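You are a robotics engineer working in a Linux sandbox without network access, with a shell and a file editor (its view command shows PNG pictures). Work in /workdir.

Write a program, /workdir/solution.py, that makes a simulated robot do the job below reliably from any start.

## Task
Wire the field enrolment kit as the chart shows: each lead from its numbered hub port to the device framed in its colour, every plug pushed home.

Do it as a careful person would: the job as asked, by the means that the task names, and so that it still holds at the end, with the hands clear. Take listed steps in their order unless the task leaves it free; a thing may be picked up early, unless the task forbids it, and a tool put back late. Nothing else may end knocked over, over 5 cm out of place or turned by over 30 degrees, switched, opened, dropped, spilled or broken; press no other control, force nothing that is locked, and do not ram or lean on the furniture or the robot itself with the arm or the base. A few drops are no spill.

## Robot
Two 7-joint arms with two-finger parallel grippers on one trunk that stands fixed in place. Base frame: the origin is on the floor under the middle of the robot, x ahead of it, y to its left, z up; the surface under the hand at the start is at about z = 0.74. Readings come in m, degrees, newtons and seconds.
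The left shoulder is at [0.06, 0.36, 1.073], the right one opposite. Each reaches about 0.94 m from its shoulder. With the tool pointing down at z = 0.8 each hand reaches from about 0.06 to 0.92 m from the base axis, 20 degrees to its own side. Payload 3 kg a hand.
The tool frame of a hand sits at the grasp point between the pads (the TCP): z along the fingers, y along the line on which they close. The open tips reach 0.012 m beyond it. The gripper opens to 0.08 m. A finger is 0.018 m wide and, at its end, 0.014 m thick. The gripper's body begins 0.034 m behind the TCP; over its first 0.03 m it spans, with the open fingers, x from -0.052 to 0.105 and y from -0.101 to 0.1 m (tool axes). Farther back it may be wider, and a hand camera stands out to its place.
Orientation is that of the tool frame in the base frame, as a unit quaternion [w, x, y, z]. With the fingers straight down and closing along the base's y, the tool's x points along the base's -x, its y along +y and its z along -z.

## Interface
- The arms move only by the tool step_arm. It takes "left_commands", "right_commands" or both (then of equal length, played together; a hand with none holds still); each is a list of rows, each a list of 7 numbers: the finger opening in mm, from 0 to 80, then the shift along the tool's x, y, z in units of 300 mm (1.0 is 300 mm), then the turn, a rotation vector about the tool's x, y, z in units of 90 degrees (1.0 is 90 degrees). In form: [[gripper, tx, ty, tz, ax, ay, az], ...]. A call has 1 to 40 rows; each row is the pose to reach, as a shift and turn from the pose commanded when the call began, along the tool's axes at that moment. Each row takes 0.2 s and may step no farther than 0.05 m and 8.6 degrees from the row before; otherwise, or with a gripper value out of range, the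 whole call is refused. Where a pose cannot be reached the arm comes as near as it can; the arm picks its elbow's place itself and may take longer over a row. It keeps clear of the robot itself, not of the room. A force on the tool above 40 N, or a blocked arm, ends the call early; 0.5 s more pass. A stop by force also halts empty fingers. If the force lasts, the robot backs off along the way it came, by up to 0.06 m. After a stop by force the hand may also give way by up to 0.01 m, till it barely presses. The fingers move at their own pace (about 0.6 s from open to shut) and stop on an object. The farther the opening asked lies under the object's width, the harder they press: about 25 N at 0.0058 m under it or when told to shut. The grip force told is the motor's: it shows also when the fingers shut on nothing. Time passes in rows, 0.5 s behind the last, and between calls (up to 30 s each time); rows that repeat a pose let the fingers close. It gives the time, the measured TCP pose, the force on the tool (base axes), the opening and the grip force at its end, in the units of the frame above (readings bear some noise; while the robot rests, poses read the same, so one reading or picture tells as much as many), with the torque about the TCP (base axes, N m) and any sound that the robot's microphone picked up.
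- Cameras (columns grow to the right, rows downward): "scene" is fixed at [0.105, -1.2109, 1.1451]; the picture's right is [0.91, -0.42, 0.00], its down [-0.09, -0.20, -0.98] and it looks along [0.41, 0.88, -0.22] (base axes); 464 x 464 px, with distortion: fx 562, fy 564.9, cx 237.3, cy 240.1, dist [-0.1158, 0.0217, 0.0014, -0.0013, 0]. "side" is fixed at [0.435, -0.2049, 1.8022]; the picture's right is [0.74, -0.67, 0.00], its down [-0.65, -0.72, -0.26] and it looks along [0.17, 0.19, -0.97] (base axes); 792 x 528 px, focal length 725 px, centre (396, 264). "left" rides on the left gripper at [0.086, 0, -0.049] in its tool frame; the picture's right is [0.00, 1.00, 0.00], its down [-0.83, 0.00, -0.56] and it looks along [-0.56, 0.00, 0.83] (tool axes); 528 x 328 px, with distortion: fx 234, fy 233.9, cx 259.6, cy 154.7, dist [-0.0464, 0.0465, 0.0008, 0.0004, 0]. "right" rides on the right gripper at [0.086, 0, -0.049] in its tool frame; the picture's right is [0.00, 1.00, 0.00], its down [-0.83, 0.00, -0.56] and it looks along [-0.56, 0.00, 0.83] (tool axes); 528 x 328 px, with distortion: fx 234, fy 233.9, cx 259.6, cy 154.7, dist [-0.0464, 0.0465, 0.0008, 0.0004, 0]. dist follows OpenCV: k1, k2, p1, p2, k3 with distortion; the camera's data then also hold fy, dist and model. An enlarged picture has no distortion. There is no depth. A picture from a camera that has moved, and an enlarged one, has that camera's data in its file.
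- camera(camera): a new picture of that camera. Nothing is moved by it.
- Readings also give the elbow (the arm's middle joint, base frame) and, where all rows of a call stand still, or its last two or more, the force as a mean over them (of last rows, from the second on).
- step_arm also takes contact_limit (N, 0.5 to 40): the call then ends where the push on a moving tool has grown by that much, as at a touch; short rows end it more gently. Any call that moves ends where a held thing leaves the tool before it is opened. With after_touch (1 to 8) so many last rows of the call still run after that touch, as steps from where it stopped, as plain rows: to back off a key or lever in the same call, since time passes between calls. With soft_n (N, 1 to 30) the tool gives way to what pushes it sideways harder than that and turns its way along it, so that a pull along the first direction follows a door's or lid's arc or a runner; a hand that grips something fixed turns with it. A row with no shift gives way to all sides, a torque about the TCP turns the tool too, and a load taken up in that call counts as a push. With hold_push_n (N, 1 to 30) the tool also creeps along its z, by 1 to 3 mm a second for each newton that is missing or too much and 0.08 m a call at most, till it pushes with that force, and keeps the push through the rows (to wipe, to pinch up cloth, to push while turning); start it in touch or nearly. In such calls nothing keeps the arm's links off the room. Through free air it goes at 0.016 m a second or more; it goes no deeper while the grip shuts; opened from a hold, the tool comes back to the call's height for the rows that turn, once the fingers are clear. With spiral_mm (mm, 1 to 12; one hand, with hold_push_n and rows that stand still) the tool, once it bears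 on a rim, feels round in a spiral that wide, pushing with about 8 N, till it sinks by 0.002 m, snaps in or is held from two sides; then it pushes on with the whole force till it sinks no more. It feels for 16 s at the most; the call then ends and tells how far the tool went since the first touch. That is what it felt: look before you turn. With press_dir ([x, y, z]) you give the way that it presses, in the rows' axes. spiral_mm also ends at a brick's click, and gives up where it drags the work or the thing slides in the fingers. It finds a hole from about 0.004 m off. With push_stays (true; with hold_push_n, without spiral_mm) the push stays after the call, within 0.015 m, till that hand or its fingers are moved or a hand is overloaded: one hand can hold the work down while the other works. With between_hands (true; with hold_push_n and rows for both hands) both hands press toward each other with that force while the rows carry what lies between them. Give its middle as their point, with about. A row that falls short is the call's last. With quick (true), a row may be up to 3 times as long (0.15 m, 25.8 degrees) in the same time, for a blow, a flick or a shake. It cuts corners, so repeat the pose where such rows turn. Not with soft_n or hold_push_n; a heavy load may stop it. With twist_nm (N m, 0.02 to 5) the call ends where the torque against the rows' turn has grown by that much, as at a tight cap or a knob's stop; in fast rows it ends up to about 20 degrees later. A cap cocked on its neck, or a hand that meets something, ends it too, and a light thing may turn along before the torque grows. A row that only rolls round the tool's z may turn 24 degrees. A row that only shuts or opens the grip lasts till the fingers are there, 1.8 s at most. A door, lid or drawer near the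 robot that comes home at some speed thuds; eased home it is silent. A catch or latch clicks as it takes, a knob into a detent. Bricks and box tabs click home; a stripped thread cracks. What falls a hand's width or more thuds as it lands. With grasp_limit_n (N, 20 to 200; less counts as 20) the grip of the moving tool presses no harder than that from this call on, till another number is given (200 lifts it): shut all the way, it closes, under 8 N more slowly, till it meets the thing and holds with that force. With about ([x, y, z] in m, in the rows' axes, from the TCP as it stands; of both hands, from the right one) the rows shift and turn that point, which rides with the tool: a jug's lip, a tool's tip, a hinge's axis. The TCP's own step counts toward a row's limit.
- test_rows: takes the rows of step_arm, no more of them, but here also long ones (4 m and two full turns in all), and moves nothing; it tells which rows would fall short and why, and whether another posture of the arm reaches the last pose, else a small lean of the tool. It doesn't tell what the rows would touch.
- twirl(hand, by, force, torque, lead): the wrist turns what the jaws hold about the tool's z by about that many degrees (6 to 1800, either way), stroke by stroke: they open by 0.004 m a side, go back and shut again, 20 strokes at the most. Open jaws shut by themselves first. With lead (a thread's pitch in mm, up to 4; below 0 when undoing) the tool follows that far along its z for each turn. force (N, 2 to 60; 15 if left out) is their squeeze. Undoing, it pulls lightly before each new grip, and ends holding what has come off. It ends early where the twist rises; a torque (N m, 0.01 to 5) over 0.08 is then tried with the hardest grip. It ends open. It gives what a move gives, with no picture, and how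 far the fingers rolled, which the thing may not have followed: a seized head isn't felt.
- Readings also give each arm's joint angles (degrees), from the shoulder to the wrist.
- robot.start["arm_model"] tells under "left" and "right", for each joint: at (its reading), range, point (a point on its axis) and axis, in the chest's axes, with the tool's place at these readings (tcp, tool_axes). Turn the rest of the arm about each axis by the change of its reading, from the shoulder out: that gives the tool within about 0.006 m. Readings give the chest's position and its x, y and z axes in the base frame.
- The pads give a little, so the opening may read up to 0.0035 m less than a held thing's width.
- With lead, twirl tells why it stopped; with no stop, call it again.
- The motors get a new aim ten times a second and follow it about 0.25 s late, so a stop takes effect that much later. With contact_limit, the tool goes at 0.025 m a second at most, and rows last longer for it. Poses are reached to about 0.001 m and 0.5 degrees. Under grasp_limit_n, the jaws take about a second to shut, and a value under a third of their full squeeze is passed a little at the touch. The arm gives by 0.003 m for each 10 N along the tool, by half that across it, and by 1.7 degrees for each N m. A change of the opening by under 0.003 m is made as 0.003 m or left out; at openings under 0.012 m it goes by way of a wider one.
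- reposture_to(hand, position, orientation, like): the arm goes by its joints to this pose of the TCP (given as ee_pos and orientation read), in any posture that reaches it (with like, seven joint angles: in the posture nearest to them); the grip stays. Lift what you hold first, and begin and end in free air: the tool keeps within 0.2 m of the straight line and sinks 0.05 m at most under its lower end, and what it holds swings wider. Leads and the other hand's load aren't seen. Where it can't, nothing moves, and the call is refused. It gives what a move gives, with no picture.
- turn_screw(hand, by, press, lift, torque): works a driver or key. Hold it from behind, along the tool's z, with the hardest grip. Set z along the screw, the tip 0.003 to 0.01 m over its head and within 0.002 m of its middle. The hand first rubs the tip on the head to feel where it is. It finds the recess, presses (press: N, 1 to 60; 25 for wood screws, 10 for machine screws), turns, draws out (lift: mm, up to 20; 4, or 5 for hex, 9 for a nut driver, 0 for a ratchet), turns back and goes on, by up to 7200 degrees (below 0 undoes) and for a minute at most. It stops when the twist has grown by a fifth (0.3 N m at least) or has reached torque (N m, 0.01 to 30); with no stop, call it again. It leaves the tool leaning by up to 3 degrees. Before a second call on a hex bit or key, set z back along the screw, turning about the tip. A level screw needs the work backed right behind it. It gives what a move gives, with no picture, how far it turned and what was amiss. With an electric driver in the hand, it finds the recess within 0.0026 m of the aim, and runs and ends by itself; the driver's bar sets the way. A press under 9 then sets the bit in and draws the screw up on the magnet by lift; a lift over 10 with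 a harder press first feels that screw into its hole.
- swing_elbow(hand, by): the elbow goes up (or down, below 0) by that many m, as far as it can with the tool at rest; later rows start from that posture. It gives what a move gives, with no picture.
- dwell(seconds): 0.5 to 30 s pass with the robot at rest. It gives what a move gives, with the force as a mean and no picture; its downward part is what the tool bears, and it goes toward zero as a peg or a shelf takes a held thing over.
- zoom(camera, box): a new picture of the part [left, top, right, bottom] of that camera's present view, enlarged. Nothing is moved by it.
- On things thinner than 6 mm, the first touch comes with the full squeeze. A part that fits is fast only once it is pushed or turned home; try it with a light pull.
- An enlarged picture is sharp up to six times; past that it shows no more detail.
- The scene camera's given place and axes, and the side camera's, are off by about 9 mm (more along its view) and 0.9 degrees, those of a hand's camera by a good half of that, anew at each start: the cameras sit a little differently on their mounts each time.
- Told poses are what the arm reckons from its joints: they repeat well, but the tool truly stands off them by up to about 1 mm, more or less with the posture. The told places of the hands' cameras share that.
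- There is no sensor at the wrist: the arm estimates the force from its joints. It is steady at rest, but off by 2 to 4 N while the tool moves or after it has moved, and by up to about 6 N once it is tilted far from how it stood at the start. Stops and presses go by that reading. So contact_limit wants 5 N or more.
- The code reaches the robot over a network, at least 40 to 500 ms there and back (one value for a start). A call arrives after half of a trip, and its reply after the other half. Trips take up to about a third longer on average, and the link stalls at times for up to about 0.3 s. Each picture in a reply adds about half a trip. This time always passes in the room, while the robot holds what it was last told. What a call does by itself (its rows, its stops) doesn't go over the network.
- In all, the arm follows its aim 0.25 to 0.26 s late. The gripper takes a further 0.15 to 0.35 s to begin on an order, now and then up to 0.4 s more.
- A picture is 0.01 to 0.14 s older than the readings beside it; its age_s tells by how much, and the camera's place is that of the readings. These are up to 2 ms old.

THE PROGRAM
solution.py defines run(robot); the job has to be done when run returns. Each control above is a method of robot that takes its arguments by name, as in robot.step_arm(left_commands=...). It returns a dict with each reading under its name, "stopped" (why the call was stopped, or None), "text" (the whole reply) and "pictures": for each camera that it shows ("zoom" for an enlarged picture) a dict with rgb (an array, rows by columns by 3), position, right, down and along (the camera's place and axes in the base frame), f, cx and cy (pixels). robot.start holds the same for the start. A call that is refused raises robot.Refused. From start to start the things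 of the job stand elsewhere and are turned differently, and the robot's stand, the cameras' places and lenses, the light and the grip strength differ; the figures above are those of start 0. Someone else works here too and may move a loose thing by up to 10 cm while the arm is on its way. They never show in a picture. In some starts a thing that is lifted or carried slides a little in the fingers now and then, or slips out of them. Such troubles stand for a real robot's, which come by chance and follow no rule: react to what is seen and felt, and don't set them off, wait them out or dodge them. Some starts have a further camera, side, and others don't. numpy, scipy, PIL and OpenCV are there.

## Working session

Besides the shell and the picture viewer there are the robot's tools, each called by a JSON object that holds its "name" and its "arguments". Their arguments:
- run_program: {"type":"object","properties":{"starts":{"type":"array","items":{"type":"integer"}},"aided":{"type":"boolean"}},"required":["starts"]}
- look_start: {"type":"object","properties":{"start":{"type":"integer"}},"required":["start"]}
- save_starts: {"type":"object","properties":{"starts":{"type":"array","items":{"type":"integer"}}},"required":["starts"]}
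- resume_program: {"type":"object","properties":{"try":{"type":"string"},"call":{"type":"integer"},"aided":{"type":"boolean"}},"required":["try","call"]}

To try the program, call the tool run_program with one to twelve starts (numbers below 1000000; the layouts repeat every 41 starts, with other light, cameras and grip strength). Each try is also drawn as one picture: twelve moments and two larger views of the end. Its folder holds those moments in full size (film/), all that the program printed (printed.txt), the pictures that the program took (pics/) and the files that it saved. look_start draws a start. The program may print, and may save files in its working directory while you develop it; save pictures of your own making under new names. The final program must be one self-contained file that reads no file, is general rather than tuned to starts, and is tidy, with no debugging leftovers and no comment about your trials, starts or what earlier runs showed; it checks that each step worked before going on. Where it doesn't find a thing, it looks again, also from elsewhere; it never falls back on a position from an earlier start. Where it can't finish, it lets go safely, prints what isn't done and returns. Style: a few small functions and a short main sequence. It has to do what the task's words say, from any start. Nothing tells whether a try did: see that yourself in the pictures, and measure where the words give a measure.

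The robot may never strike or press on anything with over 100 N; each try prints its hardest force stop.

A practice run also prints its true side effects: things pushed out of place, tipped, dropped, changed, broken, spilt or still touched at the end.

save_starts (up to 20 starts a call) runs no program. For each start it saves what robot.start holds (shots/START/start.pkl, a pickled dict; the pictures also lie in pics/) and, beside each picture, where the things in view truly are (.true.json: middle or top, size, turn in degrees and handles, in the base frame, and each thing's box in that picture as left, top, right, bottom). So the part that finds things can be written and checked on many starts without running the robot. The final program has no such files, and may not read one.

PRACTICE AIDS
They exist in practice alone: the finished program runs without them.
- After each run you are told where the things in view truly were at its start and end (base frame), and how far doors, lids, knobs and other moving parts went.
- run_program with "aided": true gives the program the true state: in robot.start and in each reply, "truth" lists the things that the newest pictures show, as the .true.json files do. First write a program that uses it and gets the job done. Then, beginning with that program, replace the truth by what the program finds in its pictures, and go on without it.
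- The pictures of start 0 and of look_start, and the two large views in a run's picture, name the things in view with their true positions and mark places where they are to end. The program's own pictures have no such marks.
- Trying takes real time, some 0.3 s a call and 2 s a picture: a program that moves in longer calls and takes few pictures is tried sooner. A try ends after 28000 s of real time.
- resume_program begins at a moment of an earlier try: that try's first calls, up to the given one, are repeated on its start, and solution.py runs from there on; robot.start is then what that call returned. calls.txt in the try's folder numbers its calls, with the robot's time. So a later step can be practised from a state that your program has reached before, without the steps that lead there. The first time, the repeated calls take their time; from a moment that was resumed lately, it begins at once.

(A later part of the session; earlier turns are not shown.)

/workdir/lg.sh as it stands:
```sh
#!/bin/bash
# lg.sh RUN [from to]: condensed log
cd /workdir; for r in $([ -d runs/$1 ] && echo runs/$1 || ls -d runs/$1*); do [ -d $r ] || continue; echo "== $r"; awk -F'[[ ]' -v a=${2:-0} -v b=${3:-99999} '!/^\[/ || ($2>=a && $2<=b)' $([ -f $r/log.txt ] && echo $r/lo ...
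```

{"name": "run_program", "arguments": {"starts": [11,25,37,38,19,2,6,7,8,9,12,14], "aided": true}}

```text
start 11: the program ran to its end; ended at 619 s after 314 calls; force stops 0; side effects: none; picture: runs/025_start11/film.png
truly, at the start (base frame, m): red lead middle [0.421, 0.404, 0.743]; red plug middle [0.397, 0.676, 0.746], turned 5.0 degrees; red plug middle [0.444, 0.132, 0.746], turned -175.0 degrees; green lead middle [0.307, 0.486, 0.743]; green plug middle [0.31, 0.758, 0.745], turned 3.0 degrees; green plug middle [0.297, 0.213, 0.745], turned 178.0 degrees; orange lead middle [0.565, 0.398, 0.743]; orange plug middle [0.562, 0.67, 0.745], turned 1.0 degrees; orange plug middle [0.568, 0.125, 0.745], turned -179.0 degrees; yellow lead middle [0.516, 0.573, 0.743]; yellow plug middle [0.471, 0.841, 0.745], turned 7.0 degrees; yellow plug middle [0.553, 0.303, 0.745], turned -173.0 degrees; white lead middle [0.494, 0.472, 0.745]; white plug middle [0.521, 0.742, 0.745], turned 1.0 degrees; white plug middle [0.463, 0.202, 0.745], turned 179.0 degrees; blue lead middle [0.494, 0.402, 0.743]
truly, at the end (base frame, m): red lead middle [0.435, 0.725, 0.751]; red plug middle [0.418, 0.968, 0.746], turned 17.0 degrees; red plug middle [0.57, 0.614, 0.779], turned -90.0 degrees; green lead middle [0.343, 0.452, 0.744]; green plug middle [0.31, 0.721, 0.745], turned 1.0 degrees; green plug middle [0.386, 0.184, 0.745], turned -179.0 degrees; orange lead middle [0.433, 0.576, 0.752]; orange plug middle [0.375, 0.788, 0.746], turned 8.0 degrees; orange plug middle [0.57, 0.576, 0.78], turned -90.0 degrees; yellow lead middle [0.479, 0.312, 0.75]; yellow plug middle [0.569, 0.462, 0.78], turned -91.0 degrees; yellow plug middle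 [0.414, 0.061, 0.748], turned -180.0 degrees; white lead middle [0.478, 0.43, 0.751]; white plug middle [0.57, 0.538, 0.78], turned -90.0 degrees; white plug middle [0.472, 0.186, 0.745], turned 170.0 degrees; blue lead middle [0.498, 0.331, 0.751]
The robot refused a call: row 1 steps farther than a row can; nothing moved
Not done: the green lead is not home in its hub socket.
Not done: the white lead is not home in its device socket.
Not done: the blue lead is not home in its device socket.
Not done: the yellow lead is not home in its device socket.
Not done: the orange lead is not home in its device socket.
Not done: the red lead is not home in its device socket.
Not done: the green lead is not home in its device socket.
Not done: the purple lead is not home in its device socket.
DONE [('green', 'hub'), ('white', 'device'), ('blue', 'device'), ('yellow', 'device'), ('orange', 'device'), ('red', 'device'), ('green', 'device'), ('purple', 'device')]

start 25: the program ran to its end; ended at 1125 s after 553 calls; force stops 0; side effects: none; picture: runs/025_start25/film.png
truly, at the start (base frame, m): red lead middle [0.465, 0.042, 0.743]; red plug middle [0.427, 0.312, 0.746], turned 8.0 degrees; red plug middle [0.503, -0.228, 0.746], turned -172.0 degrees; green lead middle [0.401, -0.066, 0.743]; green plug middle [0.386, 0.206, 0.745], turned 3.0 degrees; green plug middle [0.413, -0.337, 0.745], turned 178.0 degrees; orange lead middle [0.617, -0.14, 0.743]; orange plug middle [0.615, 0.132, 0.745], turned 4.0 degrees; orange plug middle [0.598, -0.412, 0.745], turned 175.0 degrees; yellow lead middle [0.517, -0.141, 0.743]; yellow plug middle [0.52, 0.131, 0.745], turned -1.0 degrees; yellow plug middle [0.514, -0.414, 0.745], turned 179.0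 degrees; white lead middle [0.66, -0.052, 0.743]; white plug middle [0.656, 0.221, 0.745], turned 2.0 degrees; white plug middle [0.661, -0.324, 0.745], turned 180.0 degrees; blue lead middle [0.595, -0.05, 0.743]
truly, at the end (base frame, m): red lead middle [0.541, 0.173, 0.757]; red plug middle [0.67, 0.31, 0.781], turned -90.0 degrees; red plug middle [0.669, 0.064, 0.78], turned -90.0 degrees; green lead middle [0.578, 0.032, 0.766]; green plug middle [0.669, 0.227, 0.779], turned -88.0 degrees; green plug middle [0.669, -0.051, 0.78], turned -89.0 degrees; orange lead middle [0.59, -0.002, 0.764]; orange plug middle [0.669, 0.147, 0.78], turned -90.0 degrees; orange plug middle [0.669, 0.024, 0.78], turned -86.0 degrees; yellow lead middle [0.538, -0.147, 0.757]; yellow plug middle [0.668, -0.088, 0.779], turned -92.0 degrees; yellow plug middle [0.669, -0.247, 0.78], turned -90.0 degrees; white lead middle [0.556, -0.181, 0.754]; white plug middle [0.669, -0.012, 0.779], turned -90.0 degrees; white plug middle [0.668, -0.327, 0.781], turned -91.0 degrees; blue lead middle [0.559, -0.246, 0.755]
DONE []

start 37: the program ran to its end; ended at 3120 s after 1326 calls; force stops 5, the hardest at 59 N; side effects: none; picture: runs/025_start37/film.png
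truly, at the start (base frame, m): red lead middle [0.339, -0.122, 0.743]; red plug middle [0.358, 0.146, 0.746], turned -1.0 degrees; red plug middle [0.29, -0.386, 0.746], turned -180.0 degrees; green lead middle [0.31, -0.14, 0.744]; green plug middle [0.266, 0.129, 0.745], turned 10.0 degrees; green plug middle [0.355, -0.408, 0.745], turned -166.0 degrees; orange lead middle [0.469, 0.041, 0.743]; orange plug middle [0.428, 0.31, 0.745], turned 8.0 degrees; orange plug middle [0.512, -0.228, 0.745], turned -171.0 degrees; yellow lead middle [0.381, -0.05, 0.743]; yellow plug middle [0.381, 0.222, 0.745], turned 0.0 degrees; yellow plug middle [0.381, -0.323, 0.745], turned 180.0 degrees; white lead middle [0.459, -0.114, 0.743]; white plug middle [0.462, 0.158, 0.746], turned -2.0 degrees; white plug middle [0.451, -0.386, 0.745], turned 177.0 degrees; blue lead middle [0.415, 0.024, 0.743]
truly, at the end (base frame, m): red lead middle [0.481, 0.093, 0.779]; red plug middle [0.518, 0.308, 0.78], turned -84.0 degrees; red plug middle [0.519, 0.062, 0.78], turned -85.0 degrees; green lead middle [0.468, 0.021, 0.771]; green plug middle [0.519, 0.227, 0.78], turned -89.0 degrees; green plug middle [0.519, -0.05, 0.781], turned -90.0 degrees; orange lead middle [0.473, -0.016, 0.759]; orange plug middle [0.519, 0.146, 0.779], turned -86.0 degrees; orange plug middle [0.519, 0.024, 0.78], turned -86.0 degrees; yellow lead middle [0.343, -0.233, 0.752]; yellow plug middle [0.519, -0.088, 0.779], turned -92.0 degrees; yellow plug middle [0.326, -0.338, 0.75], turned 26.0 degrees; white lead middle [0.458, -0.169, 0.76]; white plug middle [0.519, -0.013, 0.78], turned -87.0 degrees; white plug middle [0.519, -0.326, 0.779], turned -92.0 degrees; blue lead middle [0.457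, -0.299, 0.751]
Not done: the blue lead is not home in its device socket.
Not done: the yellow lead is not home in its device socket.
DONE [('blue', 'device'), ('yellow', 'device')]

start 38: the program ran to its end; ended at 1741 s after 718 calls; force stops 0; side effects: none; picture: runs/025_start38/film.png
truly, at the start (base frame, m): red lead middle [0.373, -0.157, 0.743]; red plug middle [0.355, 0.116, 0.746], turned 4.0 degrees; red plug middle [0.39, -0.429, 0.746], turned -176.0 degrees; green lead middle [0.282, -0.163, 0.743]; green plug middle [0.285, 0.109, 0.745], turned 2.0 degrees; green plug middle [0.279, -0.435, 0.745], turned -180.0 degrees; orange lead middle [0.479, -0.014, 0.743]; orange plug middle [0.425, 0.249, 0.745], turned 1.0 degrees; orange plug middle [0.515, -0.28, 0.745], turned 175.0 degrees; yellow lead middle [0.395, -0.085, 0.743]; yellow plug middle [0.374, 0.187, 0.745], turned 4.0 degrees; yellow plug middle [0.416, -0.357, 0.745], turned -176.0 degrees; white lead middle [0.471, -0.153, 0.743]; white plug middle [0.471, 0.119, 0.745], turned 1.0 degrees; white plug middle [0.472, -0.426, 0.745], turned -180.0 degrees; blue lead middle [0.452, 0.068, 0.744]
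truly, at the end (base frame, m): red lead middle [0.397, 0.162, 0.757]; red plug middle [0.519, 0.31, 0.78], turned -90.0 degrees; red plug middle [0.52, 0.064, 0.78], turned -90.0 degrees; green lead middle [0.395, 0.074, 0.758]; green plug middle [0.52, 0.228, 0.78], turned -90.0 degrees; green plug middle [0.519, -0.051, 0.78], turned -89.0 degrees; orange lead middle [0.402, 0.036, 0.759]; orange plug middle [0.519, 0.146, 0.78], turned -89.0 degrees; orange plug middle [0.519, 0.026, 0.779], turned -89.0 degrees; yellow lead middle [0.386, -0.143, 0.755]; yellow plug middle [0.518, -0.087, 0.779], turned -94.0 degrees; yellow plug middle [0.519, -0.247, 0.779], turned -91.0 degrees; white lead middle [0.413, -0.136, 0.766]; white plug middle [0.519, -0.012, 0.78], turned -89.0 degrees; white plug middle [0.519, -0.327, 0.78], turned -91.0 degrees; blue lead middle [0.395, -0.264, 0.755]
DONE []

start 19: the program ran to its end; ended at 1600 s after 830 calls; force stops 2, the hardest at 54 N; side effects: none; picture: runs/025_start19/film.png
truly, at the start (base frame, m): red lead middle [0.382, 0.178, 0.743]; red plug middle [0.355, 0.448, 0.746], turned 4.0 degrees; red plug middle [0.393, -0.094, 0.746], turned -176.0 degrees; green lead middle [0.327, 0.13, 0.743]; green plug middle [0.322, 0.403, 0.745], turned 1.0 degrees; green plug middle [0.332, -0.142, 0.745], turned -179.0 degrees; orange lead middle [0.526, 0.211, 0.743]; orange plug middle [0.503, 0.482, 0.745], turned 5.0 degrees; orange plug middle [0.548, -0.061, 0.745], turned -173.0 degrees; yellow lead middle [0.43, 0.163, 0.743]; yellow plug middle [0.42, 0.435, 0.745], turned 2.0 degrees; yellow plug middle [0.439, -0.109, 0.745], turned -178.0 degrees; white lead middle [0.554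, 0.104, 0.743]; white plug middle [0.535, 0.376, 0.745], turned 4.0 degrees; white plug middle [0.57, -0.168, 0.745], turned 180.0 degrees; blue lead middle [0.51, -0.004, 0.743]
truly, at the end (base frame, m): red lead middle [0.445, 0.313, 0.755]; red plug middle [0.57, 0.46, 0.78], turned -90.0 degrees; red plug middle [0.568, 0.214, 0.78], turned -90.0 degrees; green lead middle [0.444, 0.234, 0.757]; green plug middle [0.569, 0.378, 0.78], turned -89.0 degrees; green plug middle [0.569, 0.1, 0.78], turned -90.0 degrees; orange lead middle [0.457, 0.147, 0.752]; orange plug middle [0.569, 0.297, 0.78], turned -90.0 degrees; orange plug middle [0.405, 0.077, 0.755], turned -29.0 degrees; yellow lead middle [0.441, 0.011, 0.754]; yellow plug middle [0.569, 0.062, 0.78], turned -91.0 degrees; yellow plug middle [0.569, -0.097, 0.78], turned -90.0 degrees; white lead middle [0.455, -0.039, 0.757]; white plug middle [0.569, 0.137, 0.78], turned -89.0 degrees; white plug middle [0.569, -0.177, 0.78], turned -90.0 degrees; blue lead middle [0.492, -0.072, 0.756]
Not done: the orange lead is not home in its hub socket.
DONE [('orange', 'hub')]

start 2: the program ran to its end; ended at 985 s after 498 calls; force stops 1, the hardest at 57 N; side effects: none; picture: runs/025_start2/film.png
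truly, at the start (base frame, m): red lead middle [0.546, 0.111, 0.743]; red plug middle [0.58, 0.38, 0.746], turned -9.0 degrees; red plug middle [0.501, -0.155, 0.746], turned 180.0 degrees; green lead middle [0.416, 0.006, 0.743]; green plug middle [0.429, 0.277, 0.745], turned -2.0 degrees; green plug middle [0.414, -0.266, 0.745], turned 178.0 degrees; orange lead middle [0.656, -0.097, 0.743]; orange plug middle [0.657, 0.175, 0.745], turned 0.0 degrees; orange plug middle [0.656, -0.37, 0.745], turned 180.0 degrees; yellow lead middle [0.512, 0.042, 0.743]; yellow plug middle [0.506, 0.313, 0.745], turned 4.0 degrees; yellow plug middle [0.532, -0.228, 0.745], turned -179.0 degrees; white lead middle [0.642, -0.014, 0.743]; white plug middle [0.644, 0.258, 0.745], turned -1.0 degrees; white plug middle [0.639, -0.287, 0.745], turned 179.0 degrees; blue lead middle [0.595, 0.0, 0.743]
truly, at the end (base frame, m): red lead middle [0.542, 0.219, 0.756]; red plug middle [0.67, 0.36, 0.78], turned -90.0 degrees; red plug middle [0.669, 0.114, 0.779], turned -90.0 degrees; green lead middle [0.542, 0.14, 0.758]; green plug middle [0.669, 0.278, 0.78], turned -90.0 degrees; green plug middle [0.669, 0.0, 0.78], turned -90.0 degrees; orange lead middle [0.565, 0.067, 0.757]; orange plug middle [0.669, 0.196, 0.78], turned -89.0 degrees; orange plug middle [0.669, 0.075, 0.78], turned -89.0 degrees; yellow lead middle [0.54, -0.087, 0.756]; yellow plug middle [0.669, -0.038, 0.78], turned -91.0 degrees; yellow plug middle [0.669, -0.197, 0.78], turned -90.0 degrees; white lead middle [0.564, -0.124, 0.755]; white plug middle [0.669, 0.038, 0.78], turned -91.0 degrees; white plug middle [0.669, -0.277, 0.78], turned -90.0 degrees; blue lead middle [0.589, -0.167, 0.76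]
DONE []

start 6: the program ran to its end; ended at 1301 s after 705 calls; force stops 2, the hardest at 41 N; side effects: none; picture: runs/025_start6/film.png
truly, at the start (base frame, m): red lead middle [0.532, -0.102, 0.743]; red plug middle [0.544, 0.171, 0.746], turned -3.0 degrees; red plug middle [0.52, -0.374, 0.746], turned 177.0 degrees; green lead middle [0.488, 0.122, 0.747]; green plug middle [0.562, 0.378, 0.745], turned -14.0 degrees; green plug middle [0.465, -0.142, 0.745], turned 175.0 degrees; orange lead middle [0.613, 0.0, 0.743]; orange plug middle [0.613, 0.272, 0.745], turned 0.0 degrees; orange plug middle [0.613, -0.273, 0.745], turned 180.0 degrees; yellow lead middle [0.688, -0.107, 0.743]; yellow plug middle [0.714, 0.164, 0.745], turned -2.0 degrees; yellow plug middle [0.656, -0.378, 0.745], turned 174.0 degrees; white lead middle [0.688, 0.058, 0.743]; white plug middle [0.687, 0.33, 0.745], turned 2.0 degrees; white plug middle [0.695, -0.213, 0.745], turned 178.0 degrees; blue lead middle [0.645, 0.0, 0.743]
truly, at the end (base frame, m): red lead middle [0.596, 0.207, 0.758]; red plug middle [0.718, 0.36, 0.78], turned -90.0 degrees; red plug middle [0.719, 0.113, 0.78], turned -89.0 degrees; green lead middle [0.597, 0.12, 0.757]; green plug middle [0.72, 0.277, 0.78], turned -90.0 degrees; green plug middle [0.718, -0.001, 0.779], turned -89.0 degrees; orange lead middle [0.583, 0.16, 0.757]; orange plug middle [0.718, 0.197, 0.78], turned -91.0 degrees; orange plug middle [0.719, 0.076, 0.78], turned -90.0 degrees; yellow lead middle [0.59, -0.132, 0.754]; yellow plug middle [0.719, -0.038, 0.779], turned -92.0 degrees; yellow plug middle [0.719, -0.197, 0.78], turned -90.0 degrees; white lead middle [0.603, -0.137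, 0.757]; white plug middle [0.718, 0.037, 0.779], turned -88.0 degrees; white plug middle [0.719, -0.277, 0.78], turned -90.0 degrees; blue lead middle [0.592, -0.223, 0.758]
The robot refused a call: row 1 steps farther than a row can; nothing moved
Not done: the white lead is not home in its device socket.
Not done: the blue lead is not home in its device socket.
Not done: the yellow lead is not home in its device socket.
Not done: the purple lead is not home in its device socket.
DONE [('white', 'device'), ('blue', 'device'), ('yellow', 'device'), ('purple', 'device')]

start 7: the program ran to its end; ended at 2019 s after 988 calls; force stops 2, the hardest at 58 N; side effects: none; picture: runs/025_start7/film.png
truly, at the start (base frame, m): red lead middle [0.534, 0.007, 0.743]; red plug middle [0.512, 0.279, 0.746], turned 5.0 degrees; red plug middle [0.556, -0.265, 0.746], turned -175.0 degrees; green lead middle [0.423, 0.185, 0.743]; green plug middle [0.457, 0.446, 0.745], turned 5.0 degrees; green plug middle [0.406, -0.068, 0.745], turned -152.0 degrees; orange lead middle [0.58, 0.112, 0.743]; orange plug middle [0.59, 0.384, 0.745], turned -2.0 degrees; orange plug middle [0.567, -0.16, 0.745], turned 178.0 degrees; yellow lead middle [0.609, 0.165, 0.748]; yellow plug middle [0.65, 0.429, 0.745], turned 4.0 degrees; yellow plug middle [0.523, -0.091, 0.746], turned 164.0 degrees; white lead middle [0.617, 0.176, 0.743]; white plug middle [0.599, 0.448, 0.745], turned 3.0 degrees; white plug middle [0.635, -0.095, 0.745], turned -176.0 degrees; blue lead middle [0.653, 0.0, 0.743]
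truly, at the end (base frame, m): red lead middle [0.571, 0.278, 0.762]; red plug middle [0.67, 0.46, 0.78], turned -90.0 degrees; red plug middle [0.668, 0.213, 0.779], turned -88.0 degrees; green lead middle [0.546, 0.257, 0.757]; green plug middle [0.67, 0.378, 0.78], turned -90.0 degrees; green plug middle [0.669, 0.1, 0.78], turned -91.0 degrees; orange lead middle [0.572, 0.202, 0.777]; orange plug middle [0.669, 0.295, 0.78], turned 94.0 degrees; orange plug middle [0.669, 0.176, 0.779], turned -90.0 degrees; yellow lead middle [0.6, 0.083, 0.764]; yellow plug middle [0.639, 0.12, 0.783], turned -123.0 degrees; yellow plug middle [0.669, -0.097, 0.78], turned -91.0 degrees; white lead middle [0.576, 0.034, 0.763]; white plug middle [0.668, 0.138, 0.779], turned -91.0 degrees; white plug middle [0.666, -0.174, 0.78], turned -98.0 degrees; blue lead middle [0.554, -0.117, 0.755]
Not done: the yellow lead is not home in its hub socket.
DONE [('yellow', 'hub')]

start 8: the program ran to its end; ended at 1605 s after 772 calls; force stops 0; side effects: none; picture: runs/025_start8/film.png
truly, at the start (base frame, m): red lead middle [0.456, -0.172, 0.743]; red plug middle [0.447, 0.1, 0.746], turned 2.0 degrees; red plug middle [0.465, -0.445, 0.746], turned -178.0 degrees; green lead middle [0.368, -0.079, 0.743]; green plug middle [0.376, 0.193, 0.745], turned -2.0 degrees; green plug middle [0.359, -0.351, 0.745], turned 178.0 degrees; orange lead middle [0.505, -0.012, 0.743]; orange plug middle [0.497, 0.26, 0.745], turned 2.0 degrees; orange plug middle [0.514, -0.285, 0.745], turned -178.0 degrees; yellow lead middle [0.478, -0.093, 0.743]; yellow plug middle [0.471, 0.179, 0.745], turned 2.0 degrees; yellow plug middle [0.485, -0.365, 0.745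], turned -178.0 degrees; white lead middle [0.558, -0.133, 0.743]; white plug middle [0.579, 0.137, 0.745], turned -4.0 degrees; white plug middle [0.543, -0.405, 0.745], turned 176.0 degrees; blue lead middle [0.581, -0.221, 0.743]
truly, at the end (base frame, m): red lead middle [0.498, 0.121, 0.757]; red plug middle [0.62, 0.26, 0.78], turned -90.0 degrees; red plug middle [0.62, 0.014, 0.78], turned -90.0 degrees; green lead middle [0.497, 0.024, 0.759]; green plug middle [0.619, 0.178, 0.78], turned -90.0 degrees; green plug middle [0.619, -0.1, 0.78], turned -90.0 degrees; orange lead middle [0.485, 0.03, 0.754]; orange plug middle [0.619, 0.098, 0.779], turned -92.0 degrees; orange plug middle [0.618, -0.026, 0.78], turned -85.0 degrees; yellow lead middle [0.487, -0.199, 0.758]; yellow plug middle [0.619, -0.137, 0.779], turned -92.0 degrees; yellow plug middle [0.619, -0.297, 0.779], turned -91.0 degrees; white lead middle [0.509, -0.192, 0.758]; white plug middle [0.619, -0.061, 0.779], turned -94.0 degrees; white plug middle [0.619, -0.377, 0.78], turned -90.0 degrees; blue lead middle [0.498, -0.325, 0.755]
DONE []

start 9: the program ran to its end; ended at 1334 s after 644 calls; force stops 0; side effects: none; picture: runs/025_start9/film.png
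truly, at the start (base frame, m): red lead middle [0.436, -0.121, 0.743]; red plug middle [0.452, 0.151, 0.746], turned -3.0 degrees; red plug middle [0.421, -0.394, 0.746], turned 177.0 degrees; green lead middle [0.38, 0.074, 0.743]; green plug middle [0.413, 0.344, 0.745], turned -7.0 degrees; green plug middle [0.347, -0.197, 0.745], turned 173.0 degrees; orange lead middle [0.6, 0.073, 0.743]; orange plug middle [0.6, 0.345, 0.745], turned -1.0 degrees; orange plug middle [0.592, -0.199, 0.745], turned 173.0 degrees; yellow lead middle [0.491, 0.075, 0.743]; yellow plug middle [0.503, 0.347, 0.745], turned -3.0 degrees; yellow plug middle [0.479, -0.197, 0.745], turned 177.0 degrees; white lead middle [0.565, -0.085, 0.743]; white plug middle [0.566, 0.187, 0.745], turned 1.0 degrees; white plug middle [0.564, -0.357, 0.745], turned 175.0 degrees; blue lead middle [0.55, 0.12, 0.743]
truly, at the end (base frame, m): red lead middle [0.49, 0.219, 0.758]; red plug middle [0.619, 0.36, 0.78], turned -90.0 degrees; red plug middle [0.62, 0.114, 0.78], turned -90.0 degrees; green lead middle [0.492, 0.142, 0.762]; green plug middle [0.619, 0.278, 0.78], turned -90.0 degrees; green plug middle [0.619, 0.0, 0.78], turned -90.0 degrees; orange lead middle [0.49, 0.125, 0.76]; orange plug middle [0.619, 0.197, 0.78], turned -91.0 degrees; orange plug middle [0.619, 0.075, 0.78], turned -90.0 degrees; yellow lead middle [0.484, -0.103, 0.756]; yellow plug middle [0.619, -0.038, 0.779], turned -91.0 degrees; yellow plug middle [0.619, -0.197, 0.78], turned -90.0 degrees; white lead middle [0.508, -0.099, 0.758]; white plug middle [0.619, 0.039, 0.78], turned -93.0 degrees; white plug middle [0.619, -0.277, 0.78], turned -90.0 degrees; blue lead middle [0.492, -0.219, 0.756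]
DONE []

start 12: the program ran to its end; ended at 1635 s after 755 calls; force stops 4, the hardest at 54 N; side effects: none; picture: runs/025_start12/film.png
truly, at the start (base frame, m): red lead middle [0.579, 0.115, 0.743]; red plug middle [0.562, 0.387, 0.746], turned 3.0 degrees; red plug middle [0.595, -0.158, 0.746], turned -177.0 degrees; green lead middle [0.533, -0.071, 0.743]; green plug middle [0.498, 0.2, 0.745], turned 7.0 degrees; green plug middle [0.568, -0.341, 0.745], turned -173.0 degrees; orange lead middle [0.67, 0.081, 0.743]; orange plug middle [0.69, 0.352, 0.745], turned -14.0 degrees; orange plug middle [0.655, -0.191, 0.745], turned 176.0 degrees; yellow lead middle [0.612, 0.036, 0.743]; yellow plug middle [0.603, 0.309, 0.745], turned 2.0 degrees; yellow plug middle [0.62, -0.236, 0.745], turned -178.0 degrees; white lead middle [0.71, -0.089, 0.743]; white plug middle [0.716, 0.183, 0.745], turned -2.0 degrees; white plug middle [0.701, -0.361, 0.745], turned 174.0 degrees; blue lead middle [0.695, 0.0, 0.743]
truly, at the end (base frame, m): red lead middle [0.645, 0.209, 0.757]; red plug middle [0.768, 0.36, 0.78], turned -90.0 degrees; red plug middle [0.77, 0.114, 0.78], turned -90.0 degrees; green lead middle [0.644, 0.151, 0.758]; green plug middle [0.768, 0.278, 0.78], turned -91.0 degrees; green plug middle [0.769, 0.0, 0.78], turned -90.0 degrees; orange lead middle [0.689, 0.063, 0.767]; orange plug middle [0.769, 0.196, 0.78], turned -89.0 degrees; orange plug middle [0.769, 0.076, 0.781], turned -90.0 degrees; yellow lead middle [0.648, -0.132, 0.757]; yellow plug middle [0.767, -0.038, 0.779], turned -91.0 degrees; yellow plug middle [0.767, -0.199, 0.78], turned -86.0 degrees; white lead middle [0.664,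 -0.089, 0.752]; white plug middle [0.769, 0.037, 0.78], turned -89.0 degrees; white plug middle [0.768, -0.276, 0.78], turned -94.0 degrees; blue lead middle [0.676, -0.179, 0.766]
DONE []

start 14: the program ran to its end; ended at 1279 s after 594 calls; force stops 0; side effects: ek green lead a on the floor; ek green lead b on the floor; picture: runs/025_start14/film.png
truly, at the start (base frame, m): red lead middle [0.549, -0.05, 0.743]; red plug middle [0.549, 0.223, 0.746], turned 0.0 degrees; red plug middle [0.549, -0.323, 0.746], turned 180.0 degrees; green lead middle [0.47, -0.096, 0.743]; green plug middle [0.467, 0.177, 0.745], turned 1.0 degrees; green plug middle [0.474, -0.368, 0.745], turned -179.0 degrees; orange lead middle [0.623, -0.043, 0.743]; orange plug middle [0.614, 0.229, 0.745], turned 4.0 degrees; orange plug middle [0.627, -0.315, 0.745], turned -179.0 degrees; yellow lead middle [0.645, -0.139, 0.745]; yellow plug middle [0.717, 0.117, 0.746], turned -19.0 degrees; yellow plug middle [0.631, -0.405, 0.745], turned 170.0 degrees; white lead middle [0.685, -0.052, 0.743]; white plug middle [0.692, 0.22, 0.745], turned -7.0 degrees; white plug middle [0.682, -0.324, 0.745], turned 180.0 degrees; blue lead middle [0.656, 0.048, 0.743]
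truly, at the end (base frame, m): red lead middle [0.59, 0.176, 0.757]; red plug middle [0.718, 0.31, 0.78], turned -90.0 degrees; red plug middle [0.719, 0.064, 0.78], turned -90.0 degrees; green lead middle [0.346, -0.468, 0.004]; green plug middle [0.416, -0.728, 0.005], turned 11.0 degrees; green plug middle [0.222, -0.229, 0.005], turned -150.0 degrees; orange lead middle [0.636, 0.03, 0.76]; orange plug middle [0.719, 0.147, 0.78], turned 90.0 degrees; orange plug middle [0.719, 0.025, 0.78], turned -86.0 degrees; yellow lead middle [0.605, -0.195, 0.755]; yellow plug middle [0.719, -0.088, 0.78], turned -91.0 degrees; yellow plug middle [0.719, -0.247, 0.78], turned -89.0 degrees; white lead middle [0.632, -0.145, 0.756]; white plug middle [0.719, -0.012, 0.78], turned -90.0 degrees; white plug middle [0.719, -0.327, 0.78], turned -90.0 degrees; blue lead middle [0.631, -0.221, 0.761]
Not done: the green lead is not home in its hub socket.
Not done: the green lead is not home in its device socket.
DONE [('green', 'hub'), ('green', 'device')]
```

```bash
cd /workdir; for r in runs/025*; do echo -n "$r "; tail -1 $r/log.txt | cut -c1-60; done; W=190 ./lg.sh 025_start11 | tail -12; W=190 ./lg.sh 025_start6 | tail -22
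```

```text
runs/025_start11 [312 t=619 r=978] DONE [('green', 'hub'), ('white', 'device'
runs/025_start12 [755 t=1635 r=2717] DONE []
runs/025_start14 [594 t=1279 r=1751] DONE [('green', 'hub'), ('green', 'devic
runs/025_start19 [830 t=1600 r=2455] DONE [('orange', 'hub')]
runs/025_start2 [498 t=984 r=1415] DONE []
runs/025_start25 [553 t=1125 r=1820] DONE []
runs/025_start37 [1326 t=3120 r=5031] DONE [('blue', 'device'), ('yellow', 'd
runs/025_start38 [718 t=1741 r=2200] DONE []
runs/025_start6 [704 t=1301 r=1787] DONE [('white', 'device'), ('blue', 'dev
runs/025_start7 [988 t=2019 r=3440] DONE [('yellow', 'hub')]
runs/025_start8 [772 t=1605 r=2715] DONE []
runs/025_start9 [644 t=1334 r=1747] DONE []
[301 944] l to (-279.7 -296.9 20.6) at (-279.5 -297 20.7 -181.9 25.1 0.1) F [-1. -1. 1.] op 28.6 
[301 944] pick -> ok
[301 944] lay_down gre(-289 -296 -92 1.00)
[301 945] free_spot -> ('(-190.5 -315.3 20.7 -182 25.1 0)', False)
[302 955] l to (-190.5 -315.3 50.7 -182 25.1 0) at (-190.6 -315.1 50.5 -181.9 25.1 0.1) F [-0. -1. 1.] op 28.6 
[303 958] l to (-190.6 -315.2 20.7) at (-190.4 -315.6 20.8 -182.1 25 0.1) F [ 1. -1. 0.] op 28.6 
[308 970] > left hand out of reach, approached as far as the arm can: row 15 (row 15: joint 2, 7 at its end (1 is at the shoulder); short by 0.011 m and 3 degre
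[309 970] > left hand out of reach, approached as far as the arm can: row 2 (row 2: joint 2, 7 at its end (1 is at the shoulder); short by 0.001 m and 8 degrees
[310 973] unwind left J[-19,-99,66,148,88,103,119] J[0,-22,0,141,0,61,0]
[311 977] > left hand out of reach, approached as far as the arm can: row 28 (row 28: joint 2, 7 at its end (1 is at the shoulder); short by 0.009 m and 9 degre
[312 978] > left hand out of reach, approached as far as the arm can: row 2 (row 2: joint 2, 7 at its end (1 is at the shoulder); short by 0.002 m and 8 degrees
[312 978] DONE [('green', 'hub'), ('white', 'device'), ('blue', 'device'), ('yellow', 'device'), ('orange', 'device'), ('red', 'device'), ('green', 'device'), ('purple', 'device')]
[672 1691] r to (-233.3 -316.6 29.5) at (-233.4 -316.6 29.6 15.2 14.4 0.1) F [-0. -1. 2.] op 28.7 
[672 1691] pick -> ok
[672 1691] lay_down pur(-227 -315 -78 0.96)
[672 1691] free_spot -> ('(-223.8 -376.5 29.6 12 14.4 0)', False)
[673 1713] r to (-223.8 -376.5 59.6 12 14.4 0) at (-223.9 -376.6 58.6 11.7 14.7 0.1) F [-1. -0. 1.] op 28.7 
[674 1727] r to (-223.9 -376.5 29.6) at (-223.6 -376.4 29.7 11.7 14.7 0.1) F [-0. -0. 1.] op 28.7 
[680 1739] survey -> 1: pur(-215 -372 -97 0.95)
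[680 1739] handle pur(-215 -372 -97 0.95) device r (-214.2 -369.4 14.8 83 14 0) b3 s180 c1.19 
[682 1742] look_closely -> r (-213.8 -367.3 14.8 83 14 0) b3 s180 c1.18
[685 1745] r to (-213.8 -367.3 14.8 83 14 0) at (-213.9 -366.9 15.1 83 14.1 -0) F [ 1. -0. 2.] op 24.8 
[686 1748] r to (-213.8 -367.1 14.9) at (-213.9 -367 14.8 83 14.1 -0) F [1. 0. 2.] op 11.9 
[688 1753] pick -> MISS
[692 1759] survey -> 1: 
[692 1759] handle pur(-215 -372 -97 0.95) device r (-215.7 -381.3 14.8 83 14 0) b-9 s180 c1.22 
[694 1763] look_closely -> r (-213.4 -367.4 14.8 -98 14 0) b3 s0 c1.21
[696 1771] > right hand out of reach, approached as far as the arm can: row 9 (row 9: joint 2, 7 at its end (1 is at the shoulder); short by 0.002 m and 3 degree
[697 1771] pick -> MISS
[700 1775] > right hand out of reach, approached as far as the arm can: row 2 (row 2: joint 2, 7 at its end (1 is at the shoulder); short by 0.003 m and 4 degree
[701 1778] unwind right J[80,86,-87,129,77,92,119] J[0,-22,0,142,0,60,0]
[702 1783] > right hand out of reach, approached as far as the arm can: row 23 (row 23: joint 2, 7 at its end (1 is at the shoulder); short by 0.003 m and 7 degr
[704 1787] > right hand out of reach, approached as far as the arm can: row 2 (row 2: joint 2, 7 at its end (1 is at the shoulder); short by 0.014 m and 8 degree
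[704 1787] DONE [('white', 'device'), ('blue', 'device'), ('yellow', 'device'), ('purple', 'device')]
```

```bash
cd /workdir && python3 sm.py 025_start14; python3 sm.py 025_start19; python3 sm.py 025_start7
```

```text
== runs/025_start14 23 attempts; real 1751 s
   38 red(-186 271 90) dev l b6 s0 c-0.01 ASIDE lay
   52 blu(-33 -171 -75) dev r b0 s90 c0.87 ASIDE lay
   66 yel(-19 169 73) hub l b0 s-90 c1.08  lay
   81 yel(-90 127 16) hub r b3 s0 c1.23  lay
   99 yel(-103 -184 -63) dev r b6 s0 c0.27 ASIDE lay
   113 yel(-251 210 74) hub r b0 s-90 c1.57  lay
   131 yel(-165 220 64) hub r b6 s0 c0.04  h0.8/-1 IN
   153 whi(-40 281 80) hub l b0 s-90 c0.87  lay
   167 whi(-160 310 101) hub r b6 s0 c-0.00  h-0.5/0 IN
   189 blu(-114 115 82) hub r b6 s0 c0.15  h0.8/-1 IN
   212 ora(-118 -266 -90) hub r b6 s0 c-0.01  h0.8/0 IN
   234 red(-214 -167 -84) hub l b6 s0 c0.16  h0.0/1 IN
   255 pur(-229 196 90) hub r b0 s-25 c1.42  lay
   283 pur(-182 194 66) hub r b6 s0 c-0.03  SLIP h0.5/2 IN
   316 ora(-134 329 107) dev l b10 s0 c0.10  h0.5/0 IN
   348 yel(-185 -399 -89) dev r b0 s90 c1.02  lay
   374 yel(-217 -434 -90) dev r b10 s0 c0.07  h2.8/-7 IN
   407 whi(-17 -342 -73) dev r b0 s90 c1.08  lay
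   433 whi(-117 -347 -91) dev r b6 s0 c-0.02  h0.3/0 IN
   466 blu(-203 -358 -72) dev r b44 s180 c1.55  lay
   492 blu(-164 -375 -72) dev r b6 s0 c-0.03  h0.0/0 IN
   525 red(-184 455 91) dev l b10 s0 c0.08  h0.3/0 IN
   558 pur(-226 -367 -47) dev r b10 s0 c0.19  h0.0/-1 IN
== runs/025_start19 42 attempts; real 2455 s
   38 whi(-46 276 88) hub l b0 s-90 c0.90  lay
   52 whi(-115 276 62) hub l b6 s0 c0.03  h0.0/0 IN
   76 ora(-36 -161 99) hub r b0 s-90 c2.09  lay
   93 ora(-219 -95 66) hub r b6 s0 c0.38  h-0.7/-2 h-2.0/6 FAIL lay
   120 ora(-121 -99 69) hub l b6 s0 c-0.00  MISS
   136 ora(-121 -93 69) hub r b10 s0 c0.07  MISS
   149 ora(-122 -92 67) hub r b7 s0 c0.08  MISS
   162 ora(-123 -92 70) hub l b10 s0 c0.10  MISS
   178 blu(-94 167 91) hub r b0 s-90 c1.23  lay
   196 blu(-128 165 91) hub r b6 s0 c0.08  h0.5/-1 IN
   218 yel(-164 335 92) hub l b6 s0 c-0.02  h-0.7/3 IN
   244 red(-192 -196 -86) hub l b6 s0 c0.19  h-0.7/2 IN
   264 pur(-201 277 83) hub l b6 s0 c-0.00  h0.8/2 IN
   288 gre(-252 -239 -85) hub l b6 s0 c-0.03  h0.5/-1 IN
   311 whi(-48 -154 36) dev l b0 s-25 c1.27 ASIDE lay
   329 yel(-134 -264 -85) dev l b6 s0 c-0.04  h0.3/2 IN
   354 ora(-64 306 76) dev l b0 s-90 c0.90  lay
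   368 ora(-117 360 81) dev l b10 s0 c0.07  h0.5/0 IN
   389 whi(-100 -172 11) dev r b6 s0 c0.31  h1.0/-1 IN
   410 gre(-264 305 64) dev r b6 s0 c1.00  lay
   428 gre(-208 315 61) dev l b6 s0 c0.00  h-0.2/0 reach IN
   450 blu(-81 -413 -97) dev l b0 s90 c1.02  lay
   466 blu(-116 -408 -104) dev l b6 s0 c0.05  h1.3/-1 IN
   492 red(-222 389 72) dev l b6 s0 c-0.01  h-0.2/0 IN
   516 pur(-205 -276 -61) dev r b10 s0 c0.20  h1.3/1 IN
   539 ora(-112 -107 27) hub l b7 s0 c0.31  SLIP FAIL
   551 ora(-91 -86 14) hub r b9 s0 c0.32  FORCE FAIL lay
   569 ora(-18 191 -1) hub l b44 s0 c1.40  MISS
   597 ora(-113 -68 12) hub l b60 s0 c1.48  FORCE FAIL lay(side)
   613 pur(-23 -92 53) hub l b48 s-35 c1.77  MISS
   627 pur(-31 -85 51) hub l b48 s-35 c1.77  MISS
   639 pur(-32 -71 7) hub r b44 s0 c2.69  MISS
   650 pur(-34 -72 10) hub l b10 s0 c0.39  h-1.0/15 FAIL lay
   667 pur(-227 12 24) hub r b6 s0 c-0.04  h0.3/4 IN
   688 ora(-127 -42 41) hub l b9 s0 c0.41  h6.5/14 h3.8/-8 FAIL lay
   728 ora(-178 -17 27) hub r b6 s0 c0.49  MISS
   741 ora(-180 -17 26) hub l b10 s0 c0.56  MISS
   757 ora(-179 -17 28) hub l b10 s0 c0.57  MISS
   773 ora(-181 -18 28) hub l b10 s0 c0.54  MISS
   789 ora(-181 -17 28) hub r b10 s0 c0.57  MISS
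   802 ora(-180 -17 25) hub r b7 s0 c0.58  MISS
   815 ora(-181 -19 26) hub r b9 s0 c0.78  MISS
== runs/025_start7 47 attempts; real 3440 s
   62 red(-171 177 94) dev l b6 s0 c-0.01 ASIDE lay
   87 yel(-161 -190 -101) dev l b6 s0 c-0.02 ASIDE lay
   103 yel(-50 219 81) hub l b0 s-90 c0.88 ASIDE lay
   117 blu(-37 171 89) hub l b0 s-90 c1.11  lay
   132 blu(-179 153 98) hub r b6 s0 c0.04  h0.0/-1 IN
   156 whi(-83 350 90) hub l b0 s-90 c0.89  lay
   170 whi(-136 335 94) hub l b6 s0 c0.06  h2.3/-4 IN
   191 ora(-116 -259 -91) hub l b6 s0 c-0.03  h0.3/0 IN
   212 red(-142 -155 -88) hub l b6 s0 c0.25  h1.5/5 h-1.7/5 FAIL lay
   253 red(-169 -149 -94) hub r b60 s180 c2.52  lay
   268 red(-177 -211 -90) hub l b10 s0 c0.05  h1.0/-1 IN
   290 yel(-130 221 82) hub l b6 s0 c-0.02  h0.8/-1 IN
   312 pur(-288 164 95) hub r b6 s0 c-0.02  h0.5/2 IN
   334 gre(-289 -181 -86) hub l b6 s0 c0.09  h0.5/0 h0.0/2 FAIL lay
   369 gre(-206 -194 -85) hub r b6 s0 c0.00  h1.0/-3 h1.3/-1 FAIL lay
   403 gre(-180 -227 -85) hub l b10 s0 c0.05  h1.3/0 IN
   435 ora(-152 10 13) dev l b6 s0 c1.49  NOLOOK
   446 ora(-152 10 -163) dev l b10 s0 c0.43  lay(side) rolled1.0
   465 ora(-173 -53 -18) dev l b10 s0 c0.08  lay(side) rolled-1.0
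   482 ora(-173 -347 -99) dev l b9 s0 c0.24  h-1.0/9 IN
   507 yel(-149 -283 -92) dev r b6 s0 c-0.00  h0.3/-1 IN
   529 whi(-71 -264 -64) dev r b0 s90 c1.22  lay
   550 whi(-108 -272 -84) dev r b6 s0 c-0.01  h0.0/-1 IN
   579 gre(-252 294 45) dev l b6 s0 c-0.02  h0.5/0 IN
   608 blu(-5 -509 -90) dev r b0 s90 c0.88  lay
   631 blu(-115 -519 -109) dev r b6 s0 c0.03  h-0.2/0 IN
   661 red(-172 77 64) dev l b7 s0 c1.20  reach MISS FORCE FORCE
   680 whi(-54 19 -26) hub r b6 s0 c0.18  h1.8/-2 h0.3/-2 IN
   718 yel(-102 20 -120) hub r b3 s180 c1.30  NOLOOK
   733 yel(-20 96 23) hub r b96 s-35 c4.45  MISS
   748 yel(-26 93 16) hub r b48 s-35 c5.38  NOLOOK
   761 yel(-25 94 16) hub l b48 s-35 c5.15  NOLOOK
   782 yel(-107 24 62) hub r b7 s0 c1.47  NOLOOK
   797 red(-105 109 26) dev l b7 s0 c0.07  h2.3/-3 IN reach
   832 pur(-198 -434 -71) dev r b10 s0 c0.19  h0.0/3 IN
   853 yel(-106 32 67) hub r b44 s0 c1.38  NOLOOK
   868 yel(-27 93 12) hub r b48 s-35 c7.01  NOLOOK
   881 yel(-26 93 11) hub l b60 s0 c6.60  MISS
   892 yel(-19 74 -54) hub l b76 s0 c2.18  NOLOOK
   903 yel(-19 75 -52) hub r b76 s0 c2.22  NOLOOK
   913 yel(-19 75 -52) hub l b76 s0 c2.53  NOLOOK
   924 yel(-19 75 -52) hub r b76 s0 c2.37  NOLOOK
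   934 yel(-18 74 -54) hub r b72 s-35 c2.76  NOLOOK
   944 yel(-19 74 -52) hub l b72 s-35 c2.73  NOLOOK
   955 yel(-19 75 -52) hub l b76 s0 c2.87  NOLOOK
   966 yel(-19 75 -53) hub r b76 s0 c2.89  NOLOOK
   976 yel(-18 74 -54) hub r b72 s-35 c2.94  NOLOOK
```

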